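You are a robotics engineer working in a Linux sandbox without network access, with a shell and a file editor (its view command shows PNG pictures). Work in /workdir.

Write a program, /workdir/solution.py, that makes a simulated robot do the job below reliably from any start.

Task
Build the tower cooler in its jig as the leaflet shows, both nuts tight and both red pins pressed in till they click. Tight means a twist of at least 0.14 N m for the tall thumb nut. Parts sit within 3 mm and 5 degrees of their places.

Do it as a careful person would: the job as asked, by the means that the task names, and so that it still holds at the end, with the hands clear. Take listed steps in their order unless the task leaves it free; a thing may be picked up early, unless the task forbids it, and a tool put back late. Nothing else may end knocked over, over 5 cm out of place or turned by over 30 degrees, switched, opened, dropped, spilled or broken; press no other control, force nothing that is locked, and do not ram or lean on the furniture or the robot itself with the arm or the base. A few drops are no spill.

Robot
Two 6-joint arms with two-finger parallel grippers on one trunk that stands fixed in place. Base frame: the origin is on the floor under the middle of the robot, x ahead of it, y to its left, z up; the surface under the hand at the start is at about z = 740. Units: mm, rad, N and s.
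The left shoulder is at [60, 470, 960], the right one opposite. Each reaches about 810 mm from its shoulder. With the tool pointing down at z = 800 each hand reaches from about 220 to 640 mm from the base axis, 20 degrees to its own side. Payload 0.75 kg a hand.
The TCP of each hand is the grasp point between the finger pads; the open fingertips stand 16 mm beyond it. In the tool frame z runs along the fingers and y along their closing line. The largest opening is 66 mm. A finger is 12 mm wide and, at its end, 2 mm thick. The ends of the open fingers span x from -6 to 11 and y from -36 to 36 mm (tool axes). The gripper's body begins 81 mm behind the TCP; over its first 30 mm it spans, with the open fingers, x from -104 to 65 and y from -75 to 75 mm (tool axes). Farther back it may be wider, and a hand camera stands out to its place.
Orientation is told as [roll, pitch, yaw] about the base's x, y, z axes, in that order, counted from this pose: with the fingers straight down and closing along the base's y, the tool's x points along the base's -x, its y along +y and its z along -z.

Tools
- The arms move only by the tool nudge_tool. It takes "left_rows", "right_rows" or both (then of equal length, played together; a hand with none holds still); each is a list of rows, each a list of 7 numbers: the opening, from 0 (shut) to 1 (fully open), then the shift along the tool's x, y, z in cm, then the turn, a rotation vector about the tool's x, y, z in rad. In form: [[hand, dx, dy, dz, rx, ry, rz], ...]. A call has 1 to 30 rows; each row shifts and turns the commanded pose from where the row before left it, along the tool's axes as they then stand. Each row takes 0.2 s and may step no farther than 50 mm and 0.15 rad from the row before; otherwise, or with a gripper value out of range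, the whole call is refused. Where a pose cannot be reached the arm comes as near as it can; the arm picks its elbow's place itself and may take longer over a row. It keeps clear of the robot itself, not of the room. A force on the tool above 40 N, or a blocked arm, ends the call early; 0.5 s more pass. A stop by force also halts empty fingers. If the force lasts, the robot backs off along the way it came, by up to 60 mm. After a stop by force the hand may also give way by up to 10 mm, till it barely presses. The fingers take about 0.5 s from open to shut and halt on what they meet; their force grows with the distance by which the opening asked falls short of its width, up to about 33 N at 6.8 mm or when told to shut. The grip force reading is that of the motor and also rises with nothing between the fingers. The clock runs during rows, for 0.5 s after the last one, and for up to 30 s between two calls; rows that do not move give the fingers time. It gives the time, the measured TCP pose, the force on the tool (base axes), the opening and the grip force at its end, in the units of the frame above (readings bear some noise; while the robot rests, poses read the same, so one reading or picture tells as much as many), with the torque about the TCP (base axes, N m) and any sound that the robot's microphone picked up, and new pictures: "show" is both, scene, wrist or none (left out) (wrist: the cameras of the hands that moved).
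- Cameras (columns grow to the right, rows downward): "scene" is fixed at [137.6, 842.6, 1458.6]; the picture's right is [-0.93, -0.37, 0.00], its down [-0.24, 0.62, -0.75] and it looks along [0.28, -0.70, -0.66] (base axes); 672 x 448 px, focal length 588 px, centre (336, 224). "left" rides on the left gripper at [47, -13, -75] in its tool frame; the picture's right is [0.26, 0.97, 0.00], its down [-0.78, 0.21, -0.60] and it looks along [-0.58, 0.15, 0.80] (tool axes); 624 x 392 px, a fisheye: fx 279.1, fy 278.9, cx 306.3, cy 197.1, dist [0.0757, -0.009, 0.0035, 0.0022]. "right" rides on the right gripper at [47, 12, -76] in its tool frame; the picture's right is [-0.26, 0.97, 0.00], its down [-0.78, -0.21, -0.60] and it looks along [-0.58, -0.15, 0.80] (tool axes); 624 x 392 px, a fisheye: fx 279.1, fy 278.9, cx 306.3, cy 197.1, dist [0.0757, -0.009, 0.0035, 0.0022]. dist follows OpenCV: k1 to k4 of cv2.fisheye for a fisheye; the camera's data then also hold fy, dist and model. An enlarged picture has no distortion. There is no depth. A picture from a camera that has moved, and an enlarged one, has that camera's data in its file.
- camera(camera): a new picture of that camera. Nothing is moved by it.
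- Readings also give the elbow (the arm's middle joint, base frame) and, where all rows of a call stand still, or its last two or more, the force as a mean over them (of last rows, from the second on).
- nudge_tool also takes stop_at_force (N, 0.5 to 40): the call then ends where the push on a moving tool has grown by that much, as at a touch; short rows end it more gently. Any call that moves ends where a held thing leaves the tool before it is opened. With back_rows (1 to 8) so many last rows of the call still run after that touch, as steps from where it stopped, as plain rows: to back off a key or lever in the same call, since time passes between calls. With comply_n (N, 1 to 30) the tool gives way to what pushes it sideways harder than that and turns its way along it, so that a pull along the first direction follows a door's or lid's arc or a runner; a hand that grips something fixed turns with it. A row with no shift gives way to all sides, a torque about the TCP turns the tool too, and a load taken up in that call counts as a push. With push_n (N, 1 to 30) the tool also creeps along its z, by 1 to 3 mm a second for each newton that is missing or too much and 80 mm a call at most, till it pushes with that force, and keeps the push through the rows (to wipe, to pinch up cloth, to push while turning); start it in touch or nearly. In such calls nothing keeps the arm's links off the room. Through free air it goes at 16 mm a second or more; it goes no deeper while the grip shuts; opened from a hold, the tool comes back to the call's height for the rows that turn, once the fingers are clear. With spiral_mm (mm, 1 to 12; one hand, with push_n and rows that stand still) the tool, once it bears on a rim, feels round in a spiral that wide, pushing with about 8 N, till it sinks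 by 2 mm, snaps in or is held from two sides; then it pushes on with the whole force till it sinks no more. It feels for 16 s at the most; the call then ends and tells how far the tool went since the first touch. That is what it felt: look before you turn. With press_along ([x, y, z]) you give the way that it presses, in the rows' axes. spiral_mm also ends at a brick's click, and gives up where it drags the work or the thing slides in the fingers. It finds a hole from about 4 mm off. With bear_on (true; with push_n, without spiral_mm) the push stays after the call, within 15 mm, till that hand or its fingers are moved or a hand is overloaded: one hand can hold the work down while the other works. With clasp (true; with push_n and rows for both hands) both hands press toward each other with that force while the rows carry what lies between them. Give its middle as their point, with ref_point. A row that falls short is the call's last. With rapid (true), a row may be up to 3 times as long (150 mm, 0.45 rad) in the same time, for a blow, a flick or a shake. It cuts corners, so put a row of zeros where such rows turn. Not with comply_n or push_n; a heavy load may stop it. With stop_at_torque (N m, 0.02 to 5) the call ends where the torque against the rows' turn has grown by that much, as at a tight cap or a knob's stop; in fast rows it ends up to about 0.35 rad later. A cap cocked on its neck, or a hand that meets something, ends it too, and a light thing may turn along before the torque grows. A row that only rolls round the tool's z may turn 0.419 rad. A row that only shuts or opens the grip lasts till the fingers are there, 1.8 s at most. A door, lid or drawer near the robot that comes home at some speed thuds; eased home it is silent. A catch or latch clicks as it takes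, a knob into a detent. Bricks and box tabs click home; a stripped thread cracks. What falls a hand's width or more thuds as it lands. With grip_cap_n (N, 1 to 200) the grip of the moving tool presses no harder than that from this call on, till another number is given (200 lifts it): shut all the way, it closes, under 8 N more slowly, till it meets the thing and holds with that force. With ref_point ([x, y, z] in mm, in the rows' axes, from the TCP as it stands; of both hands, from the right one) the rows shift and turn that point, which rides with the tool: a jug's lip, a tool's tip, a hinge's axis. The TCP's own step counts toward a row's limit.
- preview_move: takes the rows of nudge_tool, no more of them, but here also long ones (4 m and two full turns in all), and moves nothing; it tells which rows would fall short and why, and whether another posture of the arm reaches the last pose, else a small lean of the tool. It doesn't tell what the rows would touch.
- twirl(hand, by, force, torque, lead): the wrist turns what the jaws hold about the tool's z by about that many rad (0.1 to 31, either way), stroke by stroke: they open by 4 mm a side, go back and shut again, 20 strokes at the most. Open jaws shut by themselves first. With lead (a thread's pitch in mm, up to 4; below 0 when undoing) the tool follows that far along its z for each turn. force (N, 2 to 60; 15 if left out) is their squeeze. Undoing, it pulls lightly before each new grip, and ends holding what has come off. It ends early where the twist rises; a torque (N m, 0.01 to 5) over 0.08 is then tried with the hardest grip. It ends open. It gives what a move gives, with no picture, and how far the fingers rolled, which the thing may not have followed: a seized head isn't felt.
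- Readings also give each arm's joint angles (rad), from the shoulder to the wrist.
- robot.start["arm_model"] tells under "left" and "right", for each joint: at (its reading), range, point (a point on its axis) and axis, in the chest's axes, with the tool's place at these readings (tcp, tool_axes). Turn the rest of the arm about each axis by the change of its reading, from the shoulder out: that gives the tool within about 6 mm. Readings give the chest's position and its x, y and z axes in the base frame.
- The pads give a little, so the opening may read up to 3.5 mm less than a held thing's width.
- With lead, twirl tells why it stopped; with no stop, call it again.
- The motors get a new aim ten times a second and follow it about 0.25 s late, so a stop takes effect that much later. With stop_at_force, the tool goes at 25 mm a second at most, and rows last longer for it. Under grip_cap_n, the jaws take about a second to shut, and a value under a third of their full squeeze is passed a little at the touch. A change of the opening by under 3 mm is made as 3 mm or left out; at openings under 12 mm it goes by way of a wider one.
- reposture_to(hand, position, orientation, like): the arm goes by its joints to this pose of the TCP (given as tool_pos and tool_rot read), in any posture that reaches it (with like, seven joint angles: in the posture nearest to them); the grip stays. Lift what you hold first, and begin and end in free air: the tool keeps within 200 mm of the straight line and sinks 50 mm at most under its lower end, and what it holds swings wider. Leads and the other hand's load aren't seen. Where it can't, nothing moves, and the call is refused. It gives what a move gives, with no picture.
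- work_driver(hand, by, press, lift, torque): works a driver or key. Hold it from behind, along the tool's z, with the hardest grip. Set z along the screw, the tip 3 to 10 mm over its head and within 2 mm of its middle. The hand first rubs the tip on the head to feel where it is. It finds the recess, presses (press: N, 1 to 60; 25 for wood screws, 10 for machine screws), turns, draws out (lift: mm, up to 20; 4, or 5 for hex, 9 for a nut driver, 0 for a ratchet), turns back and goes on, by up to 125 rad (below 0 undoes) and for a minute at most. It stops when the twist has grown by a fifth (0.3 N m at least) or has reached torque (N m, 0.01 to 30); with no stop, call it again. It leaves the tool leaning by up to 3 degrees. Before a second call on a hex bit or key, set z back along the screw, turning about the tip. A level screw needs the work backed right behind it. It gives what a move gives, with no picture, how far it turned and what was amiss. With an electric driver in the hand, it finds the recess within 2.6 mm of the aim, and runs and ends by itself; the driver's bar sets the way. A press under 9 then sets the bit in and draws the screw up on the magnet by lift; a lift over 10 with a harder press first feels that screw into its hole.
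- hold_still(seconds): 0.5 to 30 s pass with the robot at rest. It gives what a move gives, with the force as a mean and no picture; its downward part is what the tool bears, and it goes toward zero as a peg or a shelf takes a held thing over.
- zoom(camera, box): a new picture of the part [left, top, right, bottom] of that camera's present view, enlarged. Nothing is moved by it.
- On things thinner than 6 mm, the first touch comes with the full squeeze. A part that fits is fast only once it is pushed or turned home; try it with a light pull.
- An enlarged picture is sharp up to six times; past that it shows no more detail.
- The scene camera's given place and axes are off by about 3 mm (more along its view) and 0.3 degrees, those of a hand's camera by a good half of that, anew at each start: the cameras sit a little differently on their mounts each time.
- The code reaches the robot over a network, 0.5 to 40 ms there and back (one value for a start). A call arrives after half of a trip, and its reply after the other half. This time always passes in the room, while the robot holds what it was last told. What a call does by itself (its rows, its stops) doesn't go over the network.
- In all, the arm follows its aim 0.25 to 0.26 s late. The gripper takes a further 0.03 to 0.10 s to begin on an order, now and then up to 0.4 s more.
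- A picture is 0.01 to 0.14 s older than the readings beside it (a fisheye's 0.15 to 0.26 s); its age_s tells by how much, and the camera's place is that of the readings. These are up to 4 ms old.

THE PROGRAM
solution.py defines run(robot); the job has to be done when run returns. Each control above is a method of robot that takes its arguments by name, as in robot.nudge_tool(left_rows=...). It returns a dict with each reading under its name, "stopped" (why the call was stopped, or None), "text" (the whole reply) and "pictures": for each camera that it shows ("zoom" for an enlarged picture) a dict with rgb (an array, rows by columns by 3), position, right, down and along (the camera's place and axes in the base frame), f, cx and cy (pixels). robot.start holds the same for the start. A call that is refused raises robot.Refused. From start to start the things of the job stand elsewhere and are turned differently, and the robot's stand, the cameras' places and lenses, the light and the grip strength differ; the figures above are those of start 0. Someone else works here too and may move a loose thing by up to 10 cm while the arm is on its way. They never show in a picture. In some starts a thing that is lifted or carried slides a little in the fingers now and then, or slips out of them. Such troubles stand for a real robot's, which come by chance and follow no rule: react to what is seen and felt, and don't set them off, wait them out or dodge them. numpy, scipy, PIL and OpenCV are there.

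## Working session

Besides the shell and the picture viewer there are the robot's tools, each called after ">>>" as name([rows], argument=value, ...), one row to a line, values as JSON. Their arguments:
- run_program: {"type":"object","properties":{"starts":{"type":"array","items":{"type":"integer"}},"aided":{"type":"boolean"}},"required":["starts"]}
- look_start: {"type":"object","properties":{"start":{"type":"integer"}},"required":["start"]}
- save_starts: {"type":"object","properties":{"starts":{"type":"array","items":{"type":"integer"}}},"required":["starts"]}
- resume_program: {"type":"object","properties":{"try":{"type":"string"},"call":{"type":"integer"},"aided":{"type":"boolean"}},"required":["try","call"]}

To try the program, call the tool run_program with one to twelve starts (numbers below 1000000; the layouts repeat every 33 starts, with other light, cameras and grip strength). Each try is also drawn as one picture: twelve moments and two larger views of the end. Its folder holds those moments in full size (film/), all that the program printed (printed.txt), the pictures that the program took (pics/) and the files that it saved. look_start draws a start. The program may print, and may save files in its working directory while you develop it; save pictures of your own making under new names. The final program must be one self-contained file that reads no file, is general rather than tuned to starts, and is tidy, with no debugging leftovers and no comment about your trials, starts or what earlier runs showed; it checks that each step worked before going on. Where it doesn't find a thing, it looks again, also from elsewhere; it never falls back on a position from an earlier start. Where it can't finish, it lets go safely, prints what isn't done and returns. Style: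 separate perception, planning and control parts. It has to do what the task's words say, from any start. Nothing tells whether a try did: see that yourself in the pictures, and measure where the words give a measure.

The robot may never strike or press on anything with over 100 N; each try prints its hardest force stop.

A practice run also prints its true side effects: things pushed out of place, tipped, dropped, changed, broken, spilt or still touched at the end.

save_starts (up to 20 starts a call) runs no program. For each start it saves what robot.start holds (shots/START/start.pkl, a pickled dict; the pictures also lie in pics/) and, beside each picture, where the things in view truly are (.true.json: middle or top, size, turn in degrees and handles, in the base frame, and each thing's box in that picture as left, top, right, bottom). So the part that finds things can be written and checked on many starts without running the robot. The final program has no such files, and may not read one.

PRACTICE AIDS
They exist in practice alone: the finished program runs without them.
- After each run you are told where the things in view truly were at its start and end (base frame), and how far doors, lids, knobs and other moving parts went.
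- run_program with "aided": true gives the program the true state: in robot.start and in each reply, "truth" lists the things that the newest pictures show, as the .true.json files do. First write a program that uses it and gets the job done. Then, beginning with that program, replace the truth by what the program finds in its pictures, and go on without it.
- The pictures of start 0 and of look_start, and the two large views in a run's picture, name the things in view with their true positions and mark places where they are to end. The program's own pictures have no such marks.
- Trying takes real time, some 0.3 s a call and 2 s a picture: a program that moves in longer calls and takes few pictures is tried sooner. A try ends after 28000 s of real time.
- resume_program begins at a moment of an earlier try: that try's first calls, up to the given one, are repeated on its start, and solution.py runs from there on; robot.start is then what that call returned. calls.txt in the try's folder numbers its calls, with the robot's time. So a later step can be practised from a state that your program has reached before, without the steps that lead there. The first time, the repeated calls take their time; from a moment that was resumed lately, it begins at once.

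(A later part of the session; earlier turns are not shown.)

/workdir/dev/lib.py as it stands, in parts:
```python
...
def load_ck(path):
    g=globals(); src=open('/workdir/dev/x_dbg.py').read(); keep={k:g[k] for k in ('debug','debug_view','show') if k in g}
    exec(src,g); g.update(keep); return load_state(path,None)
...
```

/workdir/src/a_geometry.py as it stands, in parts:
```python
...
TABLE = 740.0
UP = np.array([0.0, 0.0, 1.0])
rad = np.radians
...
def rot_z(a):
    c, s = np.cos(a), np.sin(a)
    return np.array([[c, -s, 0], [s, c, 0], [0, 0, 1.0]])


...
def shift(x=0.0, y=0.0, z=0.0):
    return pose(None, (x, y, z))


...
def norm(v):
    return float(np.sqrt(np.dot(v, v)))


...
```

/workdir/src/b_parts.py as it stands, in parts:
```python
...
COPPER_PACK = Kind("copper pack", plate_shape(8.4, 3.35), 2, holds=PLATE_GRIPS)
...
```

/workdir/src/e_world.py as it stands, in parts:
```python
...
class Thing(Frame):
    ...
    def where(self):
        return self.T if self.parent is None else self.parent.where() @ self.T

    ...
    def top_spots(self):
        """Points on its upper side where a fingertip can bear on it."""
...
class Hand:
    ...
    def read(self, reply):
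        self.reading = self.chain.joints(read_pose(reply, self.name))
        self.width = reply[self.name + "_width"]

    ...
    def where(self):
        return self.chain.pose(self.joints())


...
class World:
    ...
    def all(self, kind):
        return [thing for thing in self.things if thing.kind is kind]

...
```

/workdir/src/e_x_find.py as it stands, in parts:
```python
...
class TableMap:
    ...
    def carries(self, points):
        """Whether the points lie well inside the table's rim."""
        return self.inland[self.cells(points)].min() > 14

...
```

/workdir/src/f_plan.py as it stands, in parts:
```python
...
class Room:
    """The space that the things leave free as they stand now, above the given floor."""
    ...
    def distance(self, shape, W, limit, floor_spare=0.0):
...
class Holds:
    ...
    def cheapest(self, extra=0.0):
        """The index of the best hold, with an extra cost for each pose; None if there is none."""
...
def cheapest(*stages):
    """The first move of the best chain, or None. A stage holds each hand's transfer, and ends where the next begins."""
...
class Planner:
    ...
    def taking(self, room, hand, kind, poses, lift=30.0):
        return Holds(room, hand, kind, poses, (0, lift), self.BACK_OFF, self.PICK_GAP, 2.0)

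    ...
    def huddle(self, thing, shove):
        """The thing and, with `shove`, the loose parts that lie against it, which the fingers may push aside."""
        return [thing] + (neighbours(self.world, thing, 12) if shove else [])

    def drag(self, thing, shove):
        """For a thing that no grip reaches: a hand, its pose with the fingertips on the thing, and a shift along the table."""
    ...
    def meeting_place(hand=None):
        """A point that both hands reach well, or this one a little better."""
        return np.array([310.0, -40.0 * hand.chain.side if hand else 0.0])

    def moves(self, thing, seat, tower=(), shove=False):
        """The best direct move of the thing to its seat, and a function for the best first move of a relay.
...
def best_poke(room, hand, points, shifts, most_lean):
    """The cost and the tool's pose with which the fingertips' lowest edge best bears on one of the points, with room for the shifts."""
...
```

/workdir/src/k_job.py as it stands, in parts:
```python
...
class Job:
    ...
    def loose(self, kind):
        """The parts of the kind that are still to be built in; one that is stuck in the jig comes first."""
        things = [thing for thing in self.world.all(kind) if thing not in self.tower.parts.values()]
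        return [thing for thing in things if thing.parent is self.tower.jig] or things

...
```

>>> run_program(starts=[7,8,13,12,14,15,19,0,1,17])

```text
start 7: the program ran to its end; ended at 1241 s after 914 calls; force stops 0; side effects: none; picture: runs/030_start7/film.png
truly, at the start (base frame, mm): grooved base middle [341.0, -130.0, 755.0], turned -88.0 degrees; u-shaped heat pipe middle [443.0, -200.0, 799.0], turned -90.0 degrees; u-shaped heat pipe middle [481.0, -200.0, 799.0], turned -90.0 degrees; u-shaped heat pipe middle [517.0, -200.0, 799.0], turned -90.0 degrees; clamp bridge middle [304.0, -193.0, 758.0], turned -83.0 degrees; copper fin pack middle [514.0, 349.0, 744.0], turned -83.0 degrees; copper fin pack middle [388.0, 117.0, 744.0], turned 20.0 degrees; aluminium fin pack middle [242.0, 165.0, 744.0], turned -56.0 degrees; aluminium fin pack middle [234.0, 30.0, 744.0], turned -61.0 degrees; aluminium fin pack middle [343.0, 407.0, 744.0], turned -18.0 degrees; aluminium fin pack middle [413.0, 231.0, 744.0], turned 37.0 degrees; aluminium fin pack middle [275.0, 289.0, 744.0], turned -152.0 degrees; top cover middle [535.0, 195.0, 748.0], turned 103.0 degrees; clip-on fan middle [363.0, -493.0, 781.0], turned 65.0 degrees; clip-on fan middle [673.0, -373.0, 781.0], turned -29.0 degrees; tall thumb nut middle [427.0, -332.0, 751.0], turned 121.0 degrees
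truly, at the end (base frame, mm): grooved base middle [410.0, 0.0, 763.0], turned 89.0 degrees; u-shaped heat pipe middle [393.0, 0.0, 811.0], turned -90.0 degrees; u-shaped heat pipe middle [409.0, 0.0, 811.0], turned -90.0 degrees; u-shaped heat pipe middle [425.0, 0.0, 811.0], turned -90.0 degrees; clamp bridge middle [410.0, 0.0, 770.0], turned 90.0 degrees; copper fin pack middle [410.0, 0.0, 792.0], turned 90.0 degrees; copper fin pack middle [409.0, 0.0, 801.0], turned -90.0 degrees; aluminium fin pack middle [409.0, 0.0, 835.0], turned 90.0 degrees; aluminium fin pack middle [409.0, 0.0, 844.0], turned -90.0 degrees; aluminium fin pack middle [410.0, 0.0, 809.0], turned 90.0 degrees; aluminium fin pack middle [409.0, 0.0, 818.0], turned 90.0 degrees; aluminium fin pack middle [409.0, 0.0, 826.0], turned -90.0 degrees; top cover middle [408.0, -1.0, 856.0], turned 90.0 degrees; clip-on fan middle [433.0, -1.0, 837.0], turned 90.0 degrees; clip-on fan middle [384.0, -1.0, 837.0], turned -90.0 degrees; tall thumb nut middle [354.0, 1.0, 784.0], turned 137.0 degrees
the bridge slipped out of the right hand; trying again
the bridge slipped out of the right hand; trying again
the copper pack slipped out of the left hand; trying again
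the aluminium pack slipped out of the right hand; trying again
the red pin slipped out of the right hand; trying again
4 forced drops

start 8: the program ran to its end; ended at 858 s after 561 calls; force stops 0; side effects: none; picture: runs/030_start8/film.png
truly, at the start (base frame, mm): grooved base middle [428.0, -306.0, 755.0], turned 55.0 degrees; u-shaped heat pipe middle [543.0, -350.0, 799.0], turned -90.0 degrees; u-shaped heat pipe middle [581.0, -350.0, 799.0], turned -90.0 degrees; u-shaped heat pipe middle [617.0, -350.0, 799.0], turned -90.0 degrees; clamp bridge middle [322.0, -191.0, 758.0], turned -180.0 degrees; copper fin pack middle [677.0, -117.0, 744.0], turned -87.0 degrees; copper fin pack middle [356.0, -52.0, 744.0], turned -73.0 degrees; aluminium fin pack middle [318.0, 155.0, 744.0], turned 96.0 degrees; aluminium fin pack middle [457.0, 278.0, 744.0], turned 32.0 degrees; aluminium fin pack middle [410.0, 147.0, 744.0], turned -75.0 degrees; aluminium fin pack middle [509.0, 143.0, 744.0], turned 82.0 degrees; aluminium fin pack middle [543.0, 11.0, 744.0], turned 91.0 degrees; top cover middle [625.0, 110.0, 748.0], turned 101.0 degrees; clip-on fan middle [385.0, -416.0, 781.0], turned 3.0 degrees; clip-on fan middle [396.0, -598.0, 781.0], turned 47.0 degrees; tall thumb nut middle [475.0, -29.0, 751.0], turned -126.0 degrees
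truly, at the end (base frame, mm): grooved base middle [510.0, -150.0, 763.0], turned 89.0 degrees; u-shaped heat pipe middle [511.0, -150.0, 811.0], turned -90.0 degrees; u-shaped heat pipe middle [495.0, -150.0, 811.0], turned 90.0 degrees; u-shaped heat pipe middle [527.0, -150.0, 811.0], turned 90.0 degrees; clamp bridge middle [510.0, -150.0, 770.0], turned -90.0 degrees; copper fin pack middle [677.0, -117.0, 744.0], turned -87.0 degrees; copper fin pack middle [511.0, -149.0, 792.0], turned 90.0 degrees; aluminium fin pack middle [318.0, 155.0, 744.0], turned 96.0 degrees; aluminium fin pack middle [457.0, 278.0, 744.0], turned 32.0 degrees; aluminium fin pack middle [410.0, 147.0, 744.0], turned -75.0 degrees; aluminium fin pack middle [509.0, 143.0, 744.0], turned 82.0 degrees; aluminium fin pack middle [543.0, 11.0, 744.0], turned 91.0 degrees; top cover middle [625.0, 110.0, 748.0], turned 101.0 degrees; clip-on fan middle [385.0, -416.0, 781.0], turned 3.0 degrees; clip-on fan middle [396.0, -598.0, 781.0], turned 47.0 degrees; tall thumb nut middle [566.0, -150.0, 784.0], turned -82.0 degrees
the heat pipe slipped out of the right hand; trying again
the thumb nut is not where it was; trying again
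Stuck('the copper pack is out of reach') at step 8
1 forced drops

start 13: the program ran to its end; ended at 1620 s after 1176 calls; force stops 0; side effects: none; picture: runs/030_start13/film.png
truly, at the start (base frame, mm): grooved base middle [325.0, -121.0, 755.0], turned 33.0 degrees; u-shaped heat pipe middle [493.0, -200.0, 799.0], turned -90.0 degrees; u-shaped heat pipe middle [531.0, -200.0, 799.0], turned -90.0 degrees; u-shaped heat pipe middle [567.0, -200.0, 799.0], turned -90.0 degrees; clamp bridge middle [693.0, -408.0, 758.0], turned 103.0 degrees; copper fin pack middle [464.0, 341.0, 744.0], turned -85.0 degrees; copper fin pack middle [278.0, 66.0, 744.0], turned 75.0 degrees; aluminium fin pack middle [282.0, 354.0, 744.0], turned 126.0 degrees; aluminium fin pack middle [377.0, 157.0, 744.0], turned -111.0 degrees; aluminium fin pack middle [379.0, 357.0, 744.0], turned -92.0 degrees; aluminium fin pack middle [576.0, -77.0, 744.0], turned -115.0 degrees; aluminium fin pack middle [499.0, 144.0, 744.0], turned -95.0 degrees; top cover middle [609.0, 278.0, 748.0], turned 15.0 degrees; clip-on fan middle [332.0, -331.0, 781.0], turned -119.0 degrees; clip-on fan middle [445.0, -219.0, 781.0], turned -73.0 degrees; tall thumb nut middle [241.0, -304.0, 751.0], turned 19.0 degrees
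truly, at the end (base frame, mm): grooved base middle [460.0, 0.0, 763.0], turned 90.0 degrees; u-shaped heat pipe middle [444.0, 0.0, 811.0], turned -90.0 degrees; u-shaped heat pipe middle [460.0, 0.0, 811.0], turned -90.0 degrees; u-shaped heat pipe middle [476.0, 0.0, 811.0], turned -90.0 degrees; clamp bridge middle [460.0, 0.0, 770.0], turned -90.0 degrees; copper fin pack middle [460.0, 0.0, 792.0], turned 90.0 degrees; copper fin pack middle [460.0, 0.0, 801.0], turned 90.0 degrees; aluminium fin pack middle [461.0, 0.0, 809.0], turned -90.0 degrees; aluminium fin pack middle [460.0, 0.0, 818.0], turned 90.0 degrees; aluminium fin pack middle [460.0, 0.0, 826.0], turned 90.0 degrees; aluminium fin pack middle [461.0, 0.0, 844.0], turned -90.0 degrees; aluminium fin pack middle [461.0, 0.0, 835.0], turned -90.0 degrees; top cover middle [460.0, 0.0, 856.0], turned -90.0 degrees; clip-on fan middle [485.0, 0.0, 837.0], turned 90.0 degrees; clip-on fan middle [436.0, -1.0, 837.0], turned -90.0 degrees; tall thumb nut middle [516.0, 0.0, 784.0], turned 47.0 degrees
the base slipped out of the right hand; trying again
the copper pack slipped out of the left hand; trying again
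the copper pack is not where it was; trying again
the aluminium pack slipped out of the left hand; trying again
the aluminium pack slipped out of the right hand; trying again
the fan slipped out of the right hand; trying again
the pin has not clicked; trying again
the red pin slipped out of the right hand; trying again
5 forced drops

start 12: the program ran to its end; ended at 1367 s after 1021 calls; force stops 0; side effects: none; picture: runs/030_start12/film.png
truly, at the start (base frame, mm): grooved base middle [337.0, -151.0, 755.0], turned 117.0 degrees; u-shaped heat pipe middle [443.0, -200.0, 799.0], turned -90.0 degrees; u-shaped heat pipe middle [481.0, -200.0, 799.0], turned -90.0 degrees; u-shaped heat pipe middle [517.0, -200.0, 799.0], turned -90.0 degrees; clamp bridge middle [293.0, -235.0, 758.0], turned -88.0 degrees; copper fin pack middle [615.0, 425.0, 744.0], turned 78.0 degrees; copper fin pack middle [238.0, 226.0, 744.0], turned 112.0 degrees; aluminium fin pack middle [279.0, 441.0, 744.0], turned 79.0 degrees; aluminium fin pack middle [250.0, 56.0, 744.0], turned -149.0 degrees; aluminium fin pack middle [396.0, 280.0, 744.0], turned 15.0 degrees; aluminium fin pack middle [375.0, 179.0, 744.0], turned 12.0 degrees; aluminium fin pack middle [430.0, 417.0, 744.0], turned 127.0 degrees; top cover middle [687.0, 275.0, 748.0], turned 105.0 degrees; clip-on fan middle [335.0, -527.0, 781.0], turned 110.0 degrees; clip-on fan middle [252.0, -322.0, 781.0], turned 45.0 degrees; tall thumb nut middle [324.0, -369.0, 751.0], turned 107.0 degrees
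truly, at the end (base frame, mm): grooved base middle [410.0, 0.0, 763.0], turned 89.0 degrees; u-shaped heat pipe middle [426.0, 0.0, 811.0], turned 90.0 degrees; u-shaped heat pipe middle [410.0, 0.0, 811.0], turned 90.0 degrees; u-shaped heat pipe middle [394.0, 0.0, 811.0], turned -90.0 degrees; clamp bridge middle [410.0, 0.0, 770.0], turned -91.0 degrees; copper fin pack middle [410.0, 0.0, 792.0], turned -90.0 degrees; copper fin pack middle [410.0, 0.0, 801.0], turned -90.0 degrees; aluminium fin pack middle [410.0, 0.0, 826.0], turned 90.0 degrees; aluminium fin pack middle [410.0, 0.0, 809.0], turned -90.0 degrees; aluminium fin pack middle [410.0, 0.0, 835.0], turned 90.0 degrees; aluminium fin pack middle [410.0, 0.0, 844.0], turned 90.0 degrees; aluminium fin pack middle [410.0, 0.0, 818.0], turned -90.0 degrees; top cover middle [410.0, 0.0, 856.0], turned 90.0 degrees; clip-on fan middle [434.0, 0.0, 837.0], turned 90.0 degrees; clip-on fan middle [386.0, 0.0, 837.0], turned -90.0 degrees; tall thumb nut middle [354.0, 1.0, 784.0], turned 155.0 degrees
the thumb nut slipped out of the right hand; trying again
the thumb nut is not where it was; trying again
the aluminium pack slipped out of the left hand; trying again
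the red pin slipped out of the right hand; trying again
3 forced drops

start 14: the program ran to its end; ended at 1087 s after 846 calls; force stops 0; side effects: none; picture: runs/030_start14/film.png
truly, at the start (base frame, mm): grooved base middle [380.0, -436.0, 755.0], turned 78.0 degrees; u-shaped heat pipe middle [493.0, -300.0, 799.0], turned -90.0 degrees; u-shaped heat pipe middle [531.0, -300.0, 799.0], turned -90.0 degrees; u-shaped heat pipe middle [567.0, -300.0, 799.0], turned -90.0 degrees; clamp bridge middle [400.0, -326.0, 758.0], turned -110.0 degrees; copper fin pack middle [430.0, 169.0, 744.0], turned -123.0 degrees; copper fin pack middle [284.0, 58.0, 744.0], turned -68.0 degrees; aluminium fin pack middle [321.0, 349.0, 744.0], turned -28.0 degrees; aluminium fin pack middle [589.0, -84.0, 744.0], turned -92.0 degrees; aluminium fin pack middle [403.0, 55.0, 744.0], turned 1.0 degrees; aluminium fin pack middle [332.0, -73.0, 744.0], turned -113.0 degrees; aluminium fin pack middle [531.0, 330.0, 744.0], turned 78.0 degrees; top cover middle [560.0, 103.0, 748.0], turned -72.0 degrees; clip-on fan middle [647.0, -465.0, 781.0], turned 113.0 degrees; clip-on fan middle [623.0, -292.0, 781.0], turned -11.0 degrees; tall thumb nut middle [415.0, -181.0, 751.0], turned 132.0 degrees
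truly, at the end (base frame, mm): grooved base middle [460.0, -100.0, 763.0], turned 90.0 degrees; u-shaped heat pipe middle [443.0, -100.0, 811.0], turned 90.0 degrees; u-shaped heat pipe middle [459.0, -100.0, 811.0], turned 90.0 degrees; u-shaped heat pipe middle [475.0, -100.0, 811.0], turned -90.0 degrees; clamp bridge middle [460.0, -99.0, 770.0], turned -91.0 degrees; copper fin pack middle [460.0, -100.0, 801.0], turned -90.0 degrees; copper fin pack middle [460.0, -100.0, 792.0], turned -90.0 degrees; aluminium fin pack middle [459.0, -100.0, 835.0], turned 90.0 degrees; aluminium fin pack middle [459.0, -100.0, 826.0], turned -90.0 degrees; aluminium fin pack middle [459.0, -100.0, 818.0], turned 90.0 degrees; aluminium fin pack middle [459.0, -100.0, 809.0], turned -90.0 degrees; aluminium fin pack middle [459.0, -100.0, 844.0], turned 90.0 degrees; top cover middle [459.0, -100.0, 856.0], turned -90.0 degrees; clip-on fan middle [434.0, -100.0, 837.0], turned -90.0 degrees; clip-on fan middle [483.0, -100.0, 837.0], turned 90.0 degrees; tall thumb nut middle [404.0, -100.0, 784.0], turned 126.0 degrees
the thumb nut slipped out of the right hand; trying again
1 forced drops

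start 15: the program ran to its end; ended at 1644 s after 1126 calls; force stops 0; side effects: none; picture: runs/030_start15/film.png
truly, at the start (base frame, mm): grooved base middle [379.0, -293.0, 755.0], turned -73.0 degrees; u-shaped heat pipe middle [493.0, -250.0, 799.0], turned -90.0 degrees; u-shaped heat pipe middle [531.0, -250.0, 799.0], turned -90.0 degrees; u-shaped heat pipe middle [567.0, -250.0, 799.0], turned -90.0 degrees; clamp bridge middle [258.0, -411.0, 758.0], turned 162.0 degrees; copper fin pack middle [352.0, 85.0, 744.0], turned -19.0 degrees; copper fin pack middle [344.0, 203.0, 744.0], turned -82.0 degrees; aluminium fin pack middle [280.0, 340.0, 744.0], turned 92.0 degrees; aluminium fin pack middle [600.0, -46.0, 744.0], turned 20.0 degrees; aluminium fin pack middle [513.0, 290.0, 744.0], turned -150.0 degrees; aluminium fin pack middle [589.0, 72.0, 744.0], turned 177.0 degrees; aluminium fin pack middle [472.0, 137.0, 744.0], turned -73.0 degrees; top cover middle [482.0, 420.0, 748.0], turned 153.0 degrees; clip-on fan middle [387.0, -506.0, 781.0], turned -163.0 degrees; clip-on fan middle [298.0, -127.0, 781.0], turned -106.0 degrees; tall thumb nut middle [489.0, -398.0, 751.0], turned 41.0 degrees
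truly, at the end (base frame, mm): grooved base middle [460.0, -50.0, 763.0], turned -90.0 degrees; u-shaped heat pipe middle [476.0, -50.0, 811.0], turned 90.0 degrees; u-shaped heat pipe middle [444.0, -50.0, 811.0], turned -90.0 degrees; u-shaped heat pipe middle [460.0, -50.0, 811.0], turned -90.0 degrees; clamp bridge middle [460.0, -51.0, 770.0], turned -90.0 degrees; copper fin pack middle [460.0, -49.0, 801.0], turned -90.0 degrees; copper fin pack middle [460.0, -49.0, 792.0], turned 90.0 degrees; aluminium fin pack middle [460.0, -49.0, 818.0], turned -90.0 degrees; aluminium fin pack middle [460.0, -49.0, 809.0], turned 90.0 degrees; aluminium fin pack middle [460.0, -49.0, 826.0], turned 90.0 degrees; aluminium fin pack middle [461.0, -49.0, 844.0], turned 90.0 degrees; aluminium fin pack middle [460.0, -49.0, 835.0], turned -90.0 degrees; top cover middle [461.0, -50.0, 856.0], turned -89.0 degrees; clip-on fan middle [436.0, -51.0, 837.0], turned -90.0 degrees; clip-on fan middle [485.0, -50.0, 837.0], turned 90.0 degrees; tall thumb nut middle [516.0, -50.0, 784.0], turned -96.0 degrees
the bridge slipped out of the right hand; trying again
the thumb nut is not where it was; trying again
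the thumb nut slipped out of the left hand; trying again
the thumb nut slipped out of the right hand; trying again
the aluminium pack slipped out of the left hand; trying again
the cover slipped out of the left hand; trying again
the fan does not sit in its place; trying again
the red pin slipped out of the right hand; trying again
the red pin slipped out of the right hand; trying again
7 forced drops

start 19: the program ran to its end; ended at 1439 s after 1043 calls; force stops 0; side effects: none; picture: runs/030_start19/film.png
truly, at the start (base frame, mm): grooved base middle [310.0, -160.0, 755.0], turned 67.0 degrees; u-shaped heat pipe middle [443.0, -200.0, 799.0], turned -90.0 degrees; u-shaped heat pipe middle [481.0, -200.0, 799.0], turned -90.0 degrees; u-shaped heat pipe middle [517.0, -200.0, 799.0], turned -90.0 degrees; clamp bridge middle [296.0, -304.0, 758.0], turned -5.0 degrees; copper fin pack middle [390.0, 440.0, 744.0], turned 165.0 degrees; copper fin pack middle [253.0, 208.0, 744.0], turned 2.0 degrees; aluminium fin pack middle [553.0, 299.0, 744.0], turned -165.0 degrees; aluminium fin pack middle [549.0, 54.0, 744.0], turned 98.0 degrees; aluminium fin pack middle [396.0, 295.0, 744.0], turned 99.0 degrees; aluminium fin pack middle [263.0, 63.0, 744.0], turned 117.0 degrees; aluminium fin pack middle [506.0, 151.0, 744.0], turned 2.0 degrees; top cover middle [261.0, 423.0, 748.0], turned 29.0 degrees; clip-on fan middle [369.0, -511.0, 781.0], turned 133.0 degrees; clip-on fan middle [431.0, -405.0, 781.0], turned -155.0 degrees; tall thumb nut middle [238.0, -379.0, 751.0], turned -167.0 degrees
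truly, at the end (base frame, mm): grooved base middle [410.0, 0.0, 763.0], turned 90.0 degrees; u-shaped heat pipe middle [426.0, 0.0, 811.0], turned 90.0 degrees; u-shaped heat pipe middle [410.0, 0.0, 811.0], turned 90.0 degrees; u-shaped heat pipe middle [394.0, 0.0, 811.0], turned -90.0 degrees; clamp bridge middle [410.0, 1.0, 770.0], turned -90.0 degrees; copper fin pack middle [411.0, 1.0, 792.0], turned -90.0 degrees; copper fin pack middle [411.0, 1.0, 801.0], turned 90.0 degrees; aluminium fin pack middle [411.0, 0.0, 826.0], turned -90.0 degrees; aluminium fin pack middle [410.0, 0.0, 844.0], turned -90.0 degrees; aluminium fin pack middle [411.0, 0.0, 818.0], turned -90.0 degrees; aluminium fin pack middle [411.0, 1.0, 809.0], turned 90.0 degrees; aluminium fin pack middle [411.0, 0.0, 835.0], turned -90.0 degrees; top cover middle [411.0, 0.0, 856.0], turned 90.0 degrees; clip-on fan middle [435.0, 0.0, 837.0], turned 90.0 degrees; clip-on fan middle [387.0, 0.0, 837.0], turned -90.0 degrees; tall thumb nut middle [466.0, 0.0, 784.0], turned -89.0 degrees
the copper pack slipped out of the left hand; trying again
the aluminium pack slipped out of the right hand; trying again
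the aluminium pack slipped out of the left hand; trying again
the aluminium pack slipped out of the left hand; trying again
the aluminium pack slipped out of the left hand; trying again
the red pin slipped out of the right hand; trying again
5 forced drops

start 0: the program ran to its end; ended at 1419 s after 1028 calls; force stops 0; side effects: none; picture: runs/030_start0/film.png
truly, at the start (base frame, mm): grooved base middle [383.0, -172.0, 755.0], turned -176.0 degrees; u-shaped heat pipe middle [493.0, -150.0, 799.0], turned -90.0 degrees; u-shaped heat pipe middle [531.0, -150.0, 799.0], turned -90.0 degrees; u-shaped heat pipe middle [567.0, -150.0, 799.0], turned -90.0 degrees; clamp bridge middle [261.0, -152.0, 758.0], turned -10.0 degrees; copper fin pack middle [566.0, 206.0, 744.0], turned 126.0 degrees; copper fin pack middle [259.0, 125.0, 744.0], turned 76.0 degrees; aluminium fin pack middle [462.0, 443.0, 744.0], turned -86.0 degrees; aluminium fin pack middle [363.0, 168.0, 744.0], turned -95.0 degrees; aluminium fin pack middle [299.0, 341.0, 744.0], turned -177.0 degrees; aluminium fin pack middle [425.0, 283.0, 744.0], turned 57.0 degrees; aluminium fin pack middle [712.0, 322.0, 744.0], turned 103.0 degrees; top cover middle [553.0, 376.0, 748.0], turned -88.0 degrees; clip-on fan middle [383.0, -408.0, 781.0], turned -33.0 degrees; clip-on fan middle [571.0, -43.0, 781.0], turned 170.0 degrees; tall thumb nut middle [406.0, -51.0, 751.0], turned -26.0 degrees
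truly, at the end (base frame, mm): grooved base middle [460.0, 50.0, 763.0], turned -90.0 degrees; u-shaped heat pipe middle [476.0, 50.0, 811.0], turned -90.0 degrees; u-shaped heat pipe middle [444.0, 50.0, 811.0], turned -90.0 degrees; u-shaped heat pipe middle [460.0, 50.0, 811.0], turned -90.0 degrees; clamp bridge middle [460.0, 50.0, 770.0], turned -91.0 degrees; copper fin pack middle [460.0, 49.0, 792.0], turned 90.0 degrees; copper fin pack middle [460.0, 49.0, 801.0], turned 90.0 degrees; aluminium fin pack middle [460.0, 49.0, 818.0], turned 90.0 degrees; aluminium fin pack middle [460.0, 49.0, 809.0], turned 90.0 degrees; aluminium fin pack middle [460.0, 49.0, 826.0], turned 90.0 degrees; aluminium fin pack middle [460.0, 49.0, 835.0], turned 90.0 degrees; aluminium fin pack middle [460.0, 49.0, 844.0], turned 90.0 degrees; top cover middle [459.0, 49.0, 856.0], turned 90.0 degrees; clip-on fan middle [435.0, 50.0, 837.0], turned -90.0 degrees; clip-on fan middle [484.0, 49.0, 837.0], turned 90.0 degrees; tall thumb nut middle [404.0, 50.0, 784.0], turned -174.0 degrees
the thumb nut is not where it was; trying again
the aluminium pack slipped out of the left hand; trying again
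the aluminium pack slipped out of the left hand; trying again
the fan slipped out of the right hand; trying again
the red pin slipped out of the right hand; trying again
3 forced drops

start 1: the program ran to its end; ended at 1247 s after 976 calls; force stops 1, the hardest at 40 N; side effects: none; picture: runs/030_start1/film.png
truly, at the start (base frame, mm): grooved base middle [289.0, -195.0, 755.0], turned -3.0 degrees; u-shaped heat pipe middle [493.0, -300.0, 799.0], turned -90.0 degrees; u-shaped heat pipe middle [531.0, -300.0, 799.0], turned -90.0 degrees; u-shaped heat pipe middle [567.0, -300.0, 799.0], turned -90.0 degrees; clamp bridge middle [315.0, -365.0, 758.0], turned 145.0 degrees; copper fin pack middle [438.0, 250.0, 744.0], turned -63.0 degrees; copper fin pack middle [349.0, 41.0, 744.0], turned 127.0 degrees; aluminium fin pack middle [321.0, 248.0, 744.0], turned 11.0 degrees; aluminium fin pack middle [650.0, 197.0, 744.0], turned 143.0 degrees; aluminium fin pack middle [583.0, 29.0, 744.0], turned 38.0 degrees; aluminium fin pack middle [480.0, 78.0, 744.0], turned 78.0 degrees; aluminium fin pack middle [617.0, -100.0, 744.0], turned 99.0 degrees; top cover middle [593.0, 351.0, 748.0], turned -63.0 degrees; clip-on fan middle [466.0, -579.0, 781.0], turned 67.0 degrees; clip-on fan middle [695.0, -503.0, 781.0], turned -107.0 degrees; tall thumb nut middle [403.0, -221.0, 751.0], turned -96.0 degrees
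truly, at the end (base frame, mm): grooved base middle [460.0, -100.0, 763.0], turned -90.0 degrees; u-shaped heat pipe middle [460.0, -100.0, 811.0], turned 90.0 degrees; u-shaped heat pipe middle [444.0, -100.0, 811.0], turned 90.0 degrees; u-shaped heat pipe middle [476.0, -100.0, 811.0], turned -90.0 degrees; clamp bridge middle [460.0, -100.0, 770.0], turned 89.0 degrees; copper fin pack middle [461.0, -100.0, 801.0], turned -90.0 degrees; copper fin pack middle [460.0, -100.0, 792.0], turned 90.0 degrees; aluminium fin pack middle [461.0, -100.0, 818.0], turned 90.0 degrees; aluminium fin pack middle [461.0, -100.0, 835.0], turned 90.0 degrees; aluminium fin pack middle [461.0, -100.0, 809.0], turned 90.0 degrees; aluminium fin pack middle [461.0, -100.0, 826.0], turned 90.0 degrees; aluminium fin pack middle [461.0, -100.0, 844.0], turned 90.0 degrees; top cover middle [461.0, -100.0, 856.0], turned -90.0 degrees; clip-on fan middle [485.0, -100.0, 837.0], turned 90.0 degrees; clip-on fan middle [437.0, -101.0, 837.0], turned -90.0 degrees; tall thumb nut middle [404.0, -100.0, 784.0], turned 146.0 degrees
the bridge slipped out of the right hand; trying again
the thumb nut slipped out of the right hand; trying again
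the copper pack slipped out of the left hand; trying again
the left arm was stopped: stopped in row 1 (left hand): the force on the tool passed its limit at 40 N (the readings are from after the stop); the commanded pose is now the measured one; trying again
3 forced drops

start 17: the program ran to its end; ended at 1449 s after 1075 calls; force stops 0; side effects: none; picture: runs/030_start17/film.png
truly, at the start (base frame, mm): grooved base middle [448.0, -198.0, 755.0], turned 113.0 degrees; u-shaped heat pipe middle [493.0, -50.0, 799.0], turned -90.0 degrees; u-shaped heat pipe middle [531.0, -50.0, 799.0], turned -90.0 degrees; u-shaped heat pipe middle [567.0, -50.0, 799.0], turned -90.0 degrees; clamp bridge middle [329.0, 4.0, 758.0], turned -46.0 degrees; copper fin pack middle [485.0, 414.0, 744.0], turned 59.0 degrees; copper fin pack middle [315.0, 299.0, 744.0], turned 176.0 degrees; aluminium fin pack middle [367.0, 577.0, 744.0], turned -59.0 degrees; aluminium fin pack middle [300.0, 118.0, 744.0], turned -165.0 degrees; aluminium fin pack middle [340.0, 438.0, 744.0], turned 96.0 degrees; aluminium fin pack middle [720.0, 407.0, 744.0], turned 37.0 degrees; aluminium fin pack middle [617.0, 206.0, 744.0], turned -137.0 degrees; top cover middle [463.0, 304.0, 748.0], turned 156.0 degrees; clip-on fan middle [412.0, -94.0, 781.0], turned 2.0 degrees; clip-on fan middle [402.0, -357.0, 781.0], turned -130.0 degrees; tall thumb nut middle [322.0, -335.0, 751.0], turned 82.0 degrees
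truly, at the end (base frame, mm): grooved base middle [460.0, 150.0, 763.0], turned 89.0 degrees; u-shaped heat pipe middle [476.0, 150.0, 811.0], turned -90.0 degrees; u-shaped heat pipe middle [460.0, 150.0, 811.0], turned -90.0 degrees; u-shaped heat pipe middle [444.0, 150.0, 811.0], turned -90.0 degrees; clamp bridge middle [460.0, 149.0, 770.0], turned -91.0 degrees; copper fin pack middle [460.0, 149.0, 792.0], turned -90.0 degrees; copper fin pack middle [460.0, 150.0, 801.0], turned 89.0 degrees; aluminium fin pack middle [460.0, 150.0, 809.0], turned -90.0 degrees; aluminium fin pack middle [460.0, 150.0, 818.0], turned 90.0 degrees; aluminium fin pack middle [460.0, 150.0, 826.0], turned -90.0 degrees; aluminium fin pack middle [460.0, 150.0, 835.0], turned -90.0 degrees; aluminium fin pack middle [460.0, 150.0, 844.0], turned 90.0 degrees; top cover middle [460.0, 150.0, 856.0], turned 90.0 degrees; clip-on fan middle [484.0, 150.0, 837.0], turned 90.0 degrees; clip-on fan middle [436.0, 150.0, 837.0], turned -90.0 degrees; tall thumb nut middle [404.0, 150.0, 784.0], turned -125.0 degrees
the base slipped out of the right hand; trying again
the aluminium pack slipped out of the left hand; trying again
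the cover is not where it was; trying again
the cover slipped out of the left hand; trying again
the red pin would not go into its seat; trying again
3 forced drops
```

```bash
cd /workdir; for s in 7 8 13 12 14 15 19 0 1 17; do echo "== $s"; grep "twists\|snap\|screw\|DRAG\|nut height\|RESCUE\|knocked\|gone" runs/030_start$s/log.txt | cut -c1-150 | sed 's/EXTRA nudge_tool//; s/\(\.[0-9][0-9]\)[0-9]*/\1/g' | tr '\n' ';' ; echo; done
```

```text
== 7
[258 351] screw left 160.0 0.10;[317 473] twists 0.54 0.04 [0.25 0.38];[320 479] nut height -0.66;[349 522] screw left 80.0 8.98;[455 692] twists 0.66 0.1 [0.28 0.18 0.21 0.21];[458 698] nut height -0.10;[838 1135]  {'heard': 'snap'};[909 1235]  {'heard': 'snap'};
== 8
[283 357] screw right 84.99 7.02;[364 513] twists 0.61 0.05 [0.29 0.19 0.17 0.29];[367 520] nut height 0.01;[426 639] screw right 160.0 0.13;[477 760] twists 0.6 0.02 [];[492 778] twists 0.6 0.02 [];[521 807] twists 0.51 0.02 [0.22 0.27 0.17];[524 812] nut height -0.06;
== 13
[253 335] screw left 165.0 0.92;[324 472] twists 0.44 0.04 [0.16 0.21 0.2  0.12 0.21];[327 477] nut height -0.02;[377 554] screw left 25.0 17.87;[575 853] twists 0.56 0.03 [0.23 0.21 0.15 0.25];[578 859] nut height 0.23;[1110 1536]  {'heard': 'snap'};[1171 1613]  {'heard': 'snap'};
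== 12
[215 250] screw left 160.0 0.06;[314 410] twists 0.22 0.02 [0.17 0.22 0.11 0.18 0.18 0.1  0.17 0.12 0.14 0.17 0.14 0.15];[317 416] nut height -1.03;[346 462] DRAG thumb nut [ 540.25 -222.22  756.3 ] right [19.32 -5.18  0.  ] 0.0;[406 563] screw right 75.0 9.96;[523 747] twists 0.69 0.07 [0.13 0.23 0.12 0.1  0.18 0.13 0.19 0.17 0.08];[526 753] nut height -0.78;[772 1021] DRAG cover [690.82 270.24 748.  ] left [-48.3   12.94   0.  ] 24.00;[955 1281]  {'heard': 'snap'};[1016 1360]  {'heard': 'snap'};
== 14
[217 258] screw right 90.0 0.35;[300 404] twists 0.44 0.02 [0.18 0.3  0.2  0.17 0.32];[303 410] nut height -0.53;[363 483] screw right 95.0 8.27;[442 636] twists 0.46 0.03 [0.31 0.1  0.17 0.31];[447 649] nut height 0.01;[799 1035]  {'heard': 'snap'};[841 1080]  {'heard': 'snap'};
== 15
[37 61] RESCUE aluminium pack [603.27 -41.21 744.22] right [ 390. -395.  740.];[315 472] screw right 160.0 0.06;[377 602] twists 0.54 0.04 [0.32 0.24];[380 607] nut height -0.08;[426 684] screw right 70.0 10.96;[518 858] twists 0.59 0.09 [0.26 0.26];[521 863] nut height -0.46;[1027 1498]  {'heard': 'snap'};[1121 1637]  {'heard': 'snap'};
== 19
[212 246] screw right 75.0 10.97;[310 419] twists 0.87 0.11 [0.17 0.12 0.22 0.32];[313 425] nut height -1.14;[359 469] screw right 65.0 0.20;[454 637] twists 0.37 0.04 [0.31 0.14 0.26];[457 644] nut height 0.15;[769 1077] DRAG aluminium pack [555.21  36.03 744.22] left [ 0. 20.  0.] 24.00;[978 1357]  {'heard': 'snap'};[1038 1432]  {'heard': 'snap'};
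== 0
[213 256] screw left 160.0 0.07;[281 392] twists 0.47 0.03 [0.21 0.26 0.17 0.28];[284 397] nut height -0.10;[346 480] screw left 75.0 10.91;[470 678] twists 0.29 0.1 [0.13 0.23 0.03 0.1  0.19 0.03 0.15 0.18 0.03 0.16];[476 692] nut height 0.00;[740 1015] DRAG aluminium pack [714.88 315.65 744.21] left [-70.   0.   0.] 27.99;[979 1356]  {'heard': 'snap'};[1023 1412]  {'heard': 'snap'};
== 1
[37 60] RESCUE aluminium pack [584.    29.47 744.22] right [275. -45. 740.];[272 337] screw right 160.0 0.14;[339 464] twists 0.47 0.02 [0.26 0.11 0.16 0.26];[342 470] nut height -0.12;[403 537] screw right 95.0 2.96;[506 706] twists -0.02 0.03 [0.17 0.06 0.11 0.18 0.06 0.14 0.19 0.06 0.17 0.28];[509 712] nut height -0.47;[750 979] DRAG aluminium pack [617.34 -99.27 744.22] right [-42.43 -42.43   0.  ] 27.99;[914 1173]  {'heard': 'snap'};[971 1241]  {'heard': 'snap'};
== 17
[284 360] screw left 160.0 0.06;[375 512] twists 0.28 0.03 [0.19 0.13 0.13 0.2  0.11 0.17 0.17 0.08 0.18 0.23];[378 517] nut height -0.10;[425 579] screw left 110.0 0.06;[509 726] twists 0.24 0.03 [0.19 0.2  0.15 0.09 0.21 0.13 0.1  0.23];[512 732] nut height 0.01;[1007 1352]  {'heard': 'snap'};[1070 1441]  {'heard': 'snap'};
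```

```bash
cd /workdir; cat runs/030_start*/log.txt | grep examined | sed 's/np.float64//g; s/array//g' | cut -c1-150; grep -n -B25 "STOPPED.*40 N" runs/030_start1/log.txt | cut -c1-140 | tail -32
```

```text
[589 808] examined [366.56 163.83 748.  ] [(aluminium pack, (1.5), ([365.85, 163.5 , 744.2 ]), ([0., 0., 1.]))]
[642 889] examined [365.98 277.46 752.23] [(aluminium pack, (1.44), ([371.68, 273.97, 749.74]), ([0.12, 0.06, 0.99]))]
[757 1042] examined [661.34 317.71 748.  ] [(aluminium pack, (1.68), ([662.55, 313.32, 744.2 ]), ([ 0., -0.,  1.]))]
[837 1151] examined [ 478.72 -427.93  748.  ] [(fan, (1.25), ([ 474.5 , -428.15,  750.14]), ([0.96, 0.  , 0.29]))]
[199 240] examined [ 320.85 -363.93  748.  ] [(bridge, (1.29), ([ 317.65, -363.87,  757.85]), ([ 0., -0.,  1.]))]
[566 776] examined [482.35 180.22 748.  ] [(copper pack, (1.51), ([473.3 , 194.08, 744.2 ]), ([-0., -0.,  1.]))]
[770 1010] examined [ 585.1  -129.5   755.81] [(aluminium pack, (1.64), ([ 587.79, -133.39,  744.2 ]), ([-0., -0.,  1.]))]
[346 462] examined [ 539.61 -223.73  765.82] [(thumb nut, (0.88), ([ 539.94, -221.07,  756.3 ]), ([ 0., -0., -1.]))]
[363 501] examined [ 558.17 -220.74  765.78] [(thumb nut, (0.76), ([ 559.14, -218.68,  756.3 ]), ([ 0., -0., -1.]))]
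[618 859] examined [445.87 174.78 752.19] [(aluminium pack, (1.57), ([442.58, 171.06, 749.47]), ([-0.23, -0.  ,  0.97]))]
[789 1048] examined [655.71 279.39 748.  ] [(cover, (1.63), ([656.19, 281.86, 748.  ]), ([ 0., -0.,  1.]))]
[899 1190] examined [590.66 143.41 770.24] [(red pin, (1.6), ([592.72, 157.45, 747.05]), ([ 0.5 , -0.87,  0.  ]))]
[56 100] examined [367.73 -81.7  751.1 ] [(base, (1.38), ([363.76, -77.48, 755.  ]), ([ 0., -0.,  1.]))]
[598 882] examined [457.69 349.2  748.  ] [(copper pack, (1.53), ([456.82, 344.55, 744.2 ]), ([-0.,  0.,  1.]))]
[652 955] examined [302.48  -2.46 748.  ] [(copper pack, (1.54), ([305.8 , -16.62, 744.2 ]), ([-0.,  0.,  1.]))]
[708 1031] examined [350.56 263.43 751.36] [(aluminium pack, (1.47), ([347.2 , 264.46, 744.2 ]), ([-0.,  0.,  1.]))]
[885 1238] examined [544.82 -90.59 751.14] [(aluminium pack, (1.54), ([541.03, -94.17, 749.67]), ([-0.17, -0.01,  0.98]))]
[968 1345] examined [425.65 -82.82 806.01] [(fan, (1.04), ([425.86, -85.52, 750.14]), ([0.96, 0.  , 0.29]))]
[203 258] examined [ 260.44 -419.25  759.01] [(bridge, (0.55), ([ 270.01, -420.38,  776.58]), ([ 0.03, -0.19,  0.98]))]
[250 339] examined [ 286.1  -374.06  748.  ] [(thumb nut, (0.06), ([ 335.69, -387.35,  756.3 ]), ([-0., -0.,  1.]))]
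[257 362] examined [346.83 225.41 752.22] [(thumb nut, (0.06), ([367.96, 190.6 , 761.3 ]), ([0.02, 0.88, 0.47]))]
[261 377] examined [353.85 154.63 752.21] [(thumb nut, (0.1), ([365.37, 175.55, 758.85]), ([-0.92,  0.18,  0.35]))]
[265 391] examined [293.38  10.3  748.  ] [(thumb nut, (0.65), ([291.41,  14.32, 751.  ]), ([ 0.71, -0.71,  0.  ]))]
[645 1006] examined [286.18 343.88 748.  ] [(aluminium pack, (1.62), ([285.57, 343.85, 744.2 ]), ([-0.,  0.,  1.]))]
[810 1215] examined [474.49 429.18 748.  ] [(cover, (1.46), ([475.98, 428.21, 748.  ]), ([-0., -0.,  1.]))]
[57 104] examined [ 431.64 -206.96  748.  ] [(base, (1.31), ([ 440.67, -205.89,  755.  ]), ([0., 0., 1.]))]
[632 856] examined [300.64 116.47 748.  ] [(aluminium pack, (1.45), ([299.3 , 115.08, 744.2 ]), ([0., 0., 1.]))]
[766 1034] examined [512.29 279.04 748.  ] [(cover, (1.54), ([510.07, 281.44, 748.  ]), ([-0., -0.,  1.]))]
[787 1078] examined [509.02 281.25 748.  ] [(cover, (1.54), ([510.81, 281.61, 748.  ]), ([-0., -0.,  1.]))]
[478 672] examined [448.1  373.57 752.2 ] [(copper pack, (1.54), ([443.15, 368.89, 744.2 ]), ([ 0., -0.,  1.]))]
[567 782] examined [275.3   64.46 748.  ] [(aluminium pack, (1.58), ([277.02,  58.22, 744.2 ]), ([-0., -0.,  1.]))]
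[656 904] examined [556.63 286.77 748.  ] [(aluminium pack, (1.7), ([561.47, 287.49, 744.2 ]), ([-0.,  0.,  1.]))]
[677 952] examined [480.28  96.31 752.23] [(aluminium pack, (1.4), ([480.93, 100.79, 751.3 ]), ([-0.09,  0.1 ,  0.99]))]
[768 1077] examined [552.81  35.92 748.  ] [(aluminium pack, (1.66), ([555.76,  35.8 , 744.2 ]), ([0., 0., 1.]))]
[787 1122] examined [558.38  47.09 748.  ] [(aluminium pack, (1.62), ([557.58,  46.93, 744.2 ]), ([ 0., -0.,  1.]))]
[917 1273] examined [ 261.18 -124.27  748.  ] [(red pin, (1.46), ([ 256.61, -125.22,  747.05]), ([-0.26, -0.97,  0.  ]))]
[181 219] examined [ 304.72 -140.45  748.  ] [(bridge, (1.19), ([ 297.45, -143.68,  757.85]), ([-0., -0.,  1.]))]
[203 264] examined [ 287.36 -145.53  748.  ] [(bridge, (1.18), ([ 295.7 , -142.81,  757.85]), ([-0., -0.,  1.]))]
[478 725] examined [398.48 133.12 748.  ] [(copper pack, (1.44), ([401.28, 134.66, 744.2 ]), ([-0., -0.,  1.]))]
[691 958] examined [340.94 -77.66 751.04] [(aluminium pack, (1.29), ([343.44, -67.07, 751.29]), ([-0.02, -0.13,  0.99]))]
[149 190] examined [ 507.5  -200.93  810.82] [(heat pipe, (1.27), ([ 523.36, -237.06,  742.85]), ([-1.,  0., -0.]))]
[381 547] examined [434.28 248.34 752.3 ] [(thumb nut, (0.17), ([449.2 , 257.84, 761.51]), ([ 0.14, -0.87,  0.46]))]
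[388 572] examined [346.7  -30.17 752.26] [(thumb nut, (0.09), ([374.92, -57.89, 765.54]), ([ 0.17, -0.97, -0.16]))]
616-[542 740]   at [0.39 0.43 0.99] [ 0.15 -0.18  0.1 ] [1.5 0.2 5.9] 49.2
617-[542 740]   at [0.39 0.43 0.99] [ 0.15 -0.18  0.1 ] [1.5 0.2 5.9] 49.2
618-[545 743] jig fit 0.51 317 [ 461.69 -100.01  739.92]
619-[545 743] seated fit 0.84 500 [-0.7 -0.8  0.7 -0.1  0.1  0.1]
620-[546 743] CHECKPOINT 8 call 546 cpu 62 wall 1123
621-[546 743] MOVE copper pack [439.56 250.48 744.16] left direct 6.6 lean 42.0 42.0
622-[549 754] pick fit copper pack 0.91 500 [-0.   0.6 -0.   0.  -0.   0.2]
623-[551 756]   eased [0.92 1.21 2.01] 0.3
624-[552 756]   eased [-0.36  0.3   0.51] 2.2
625-[553 757]   eased [ 0.27 -0.42  1.29] 2.5
626-[554 758]   eased [1.03 0.07 1.49] 7.4
627-[555 760] gripped 49.2 24.5 [-2.4 -0.3  0.6  0.  -0.   0.1]
628-[557 762] EXTRA nudge_tool {'heard': 'thud'}
629-[558 763] DROPPED copper pack [492.84 104.79 860.35]
630-[558 763] TROUBLE Mishap('the copper pack slipped out of the left hand')
631-[566 776] examined [482.35 180.22 748.  ] [(copper pack, np.float64(1.51), array([473.3 , 194.08, 744.2 ]), array([-0., -0.,  1.]))]
632-[568 792] jig fit 0.59 385 [461.45 -99.88 739.91]
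633-[568 792] seated fit 0.9 485 [-0.5 -0.5  0.5 -0.  -0.1  0.1]
634-[568 792] MOVE copper pack [472.93 194.3  744.18] left direct 6.3 lean 42.0 42.0
635-[570 798] pick fit copper pack 0.92 500 [-0.6  0.8 -0.   0.  -0.   0.4]
636-[572 800]   eased [0.8  0.52 1.34] 2.1
637-[573 800]   eased [1.01 0.53 2.06] 1.5
638-[574 801]   eased [-0.1   0.42  1.03] 2.4
639-[575 802]   eased [0.73 0.19 2.33] 8.5
640-[576 802] EXTRA nudge_tool {'stopped in row 1 (left hand)': 'the force on the tool passed its limit at 40 N (the readings are from after
641:[576 802] STOPPED nudge_tool stopped in row 1 (left hand): the force on the tool passed its limit at 40 N (the readings are from after t
```

```bash
cd /workdir/dev; grep -h "DRAG\|RESCUE" ../runs/02[3456]_start8/log.txt; cat > /tmp/t.py <<'E'
exec(open('/workdir/dev/lib.py').read())
job=load_ck('/workdir/runs/030_start8/ck_08.pkl'); w=job.world; seat=job.to_do[0]
thing=job.loose(seat.kind)[0]; print(thing.middle(),[(t.kind,t.middle()) for t in w.things if norm(t.middle()-thing.middle())<200])
self=job.planner
for shove in (False,True):
        world, W, apart, middle = self.world, thing.where(), self.huddle(thing, shove), thing.middle()
        room, best = Room(world, apart, floor=TABLE - 15), (np.inf, None)
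        need = min(2.0, room.distance(thing.shape, W, 4) - 1)
        def free(pull):
            return room.distance(thing.shape, shift(*pull) @ W, 4) > need and self.table.carries(np.array([middle + 1.2 * pull]))
        rays = [[rot_z(way)[:, 0] * length for length in range(10, 161, 10)] for way in rad(np.arange(0, 360, 15))]
        print([len(list(itertools.takewhile(free, ray))) for ray in rays])
        pulls = np.array([pull for ray in rays for pull in list(itertools.takewhile(free, ray))[1:]])
        for hand in world.hands if len(pulls) else ():
            holds = self.taking(Room(world, apart), hand, thing.kind, [shift(*pull) @ W for pull in pulls])
            hold = holds.cheapest(np.linalg.norm(pulls, axis=1) / 30)
            left = np.linalg.norm((middle + np.r_[pulls, [0 * UP]])[:, :2] - self.meeting_place(hand), axis=1)
            options = [(holds.cost[hold], pulls[hold[0]])] if hold else []
            options += [(20 + left.min() / 10, pulls[left.argmin()])] if left.min() < left[-1] - 15 else []
            for cost, pull in options:
                print(hand.name,cost,pull,best_poke(Room(world, apart), hand, thing.top_spots(), (30 * UP, 0 * UP, pull / 2, pull), 52)[0],best_poke(Room(world, apart), hand, thing.top_spots(), (30 * UP, 0 * UP), 52)[0])
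job=load_ck('/workdir/runs/030_start8/ck_00.pkl'); w=job.world
thing=max(w.all(COPPER_PACK),key=lambda t:t.middle()[0]); print(thing.middle(), job.planner.drag(thing,False), job.planner.moves(thing,job.to_do[7])[1]())
E
python3 /tmp/t.py
```

```text
[179 215] DRAG bridge [ 322.44 -197.65  754.81] right [ 21.6  -20.82   0.  ] 0.0
[192 234] DRAG bridge [ 340.78 -208.31  754.76] right [-29.98   1.05   0.  ] 0.0
[205 253] DRAG bridge [ 318.01 -203.48  754.8 ] right [-14.58 -26.22   0.  ] 0.0
[218 272] DRAG bridge [ 308.14 -223.79  754.78] right [-26.04 -14.9    0.  ] 0.0
[231 291] DRAG bridge [ 288.57 -233.4   754.79] right [-25.72 -15.45   0.  ] 0.0
[ 681.64 -119.46  744.22] [(jig, array([ 514.69, -152.34,  763.26])), (heat pipe, array([ 514.44, -151.74,  811.11])), (heat pipe, array([ 498.82, -151.71,  811.06])), (copper pack, array([ 514.65, -152.29,  791.61])), (aluminium pack, array([547.54,   8.82, 744.18])), (base, array([ 514.58, -151.51,  762.03])), (bridge, array([ 514.69, -152.33,  769.76])), (red pin, array([ 622.78, -211.4 ,  747.01])), (copper pack, array([ 681.64, -119.46,  744.22])), (heat pipe, array([ 530.59, -152.39,  811.19])), (thumb nut, array([ 570.66, -152.51,  783.3 ]))]
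[2, 3, 3, 4, 5, 11, 14, 13, 15, 8, 6, 6, 5, 6, 6, 5, 4, 7, 16, 11, 5, 4, 3, 3]
left 49.81098521579146 [-75.  129.9   0. ] inf inf
right 50.089960556251214 [-75.  129.9   0. ] inf 3.922411243859336
[2, 3, 3, 4, 5, 11, 14, 13, 15, 8, 6, 6, 5, 6, 6, 5, 4, 7, 16, 11, 5, 4, 3, 3]
left 49.81098521579146 [-75.  129.9   0. ] inf inf
right 50.089960556251214 [-75.  129.9   0. ] inf 3.922411243859336
[ 682.26 -119.8   744.21] (<__main__.Hand object at 0x7ff60909c510>, array([[  -0.82,    0.12,    0.56,  678.28],
       [   0.34,    0.88,    0.32, -144.47],
       [  -0.45,    0.45,   -0.77,  764.07],
       [   0.  ,    0.  ,    0.  ,    1.  ]]), array([-75. , 129.9,   0. ])) None
```

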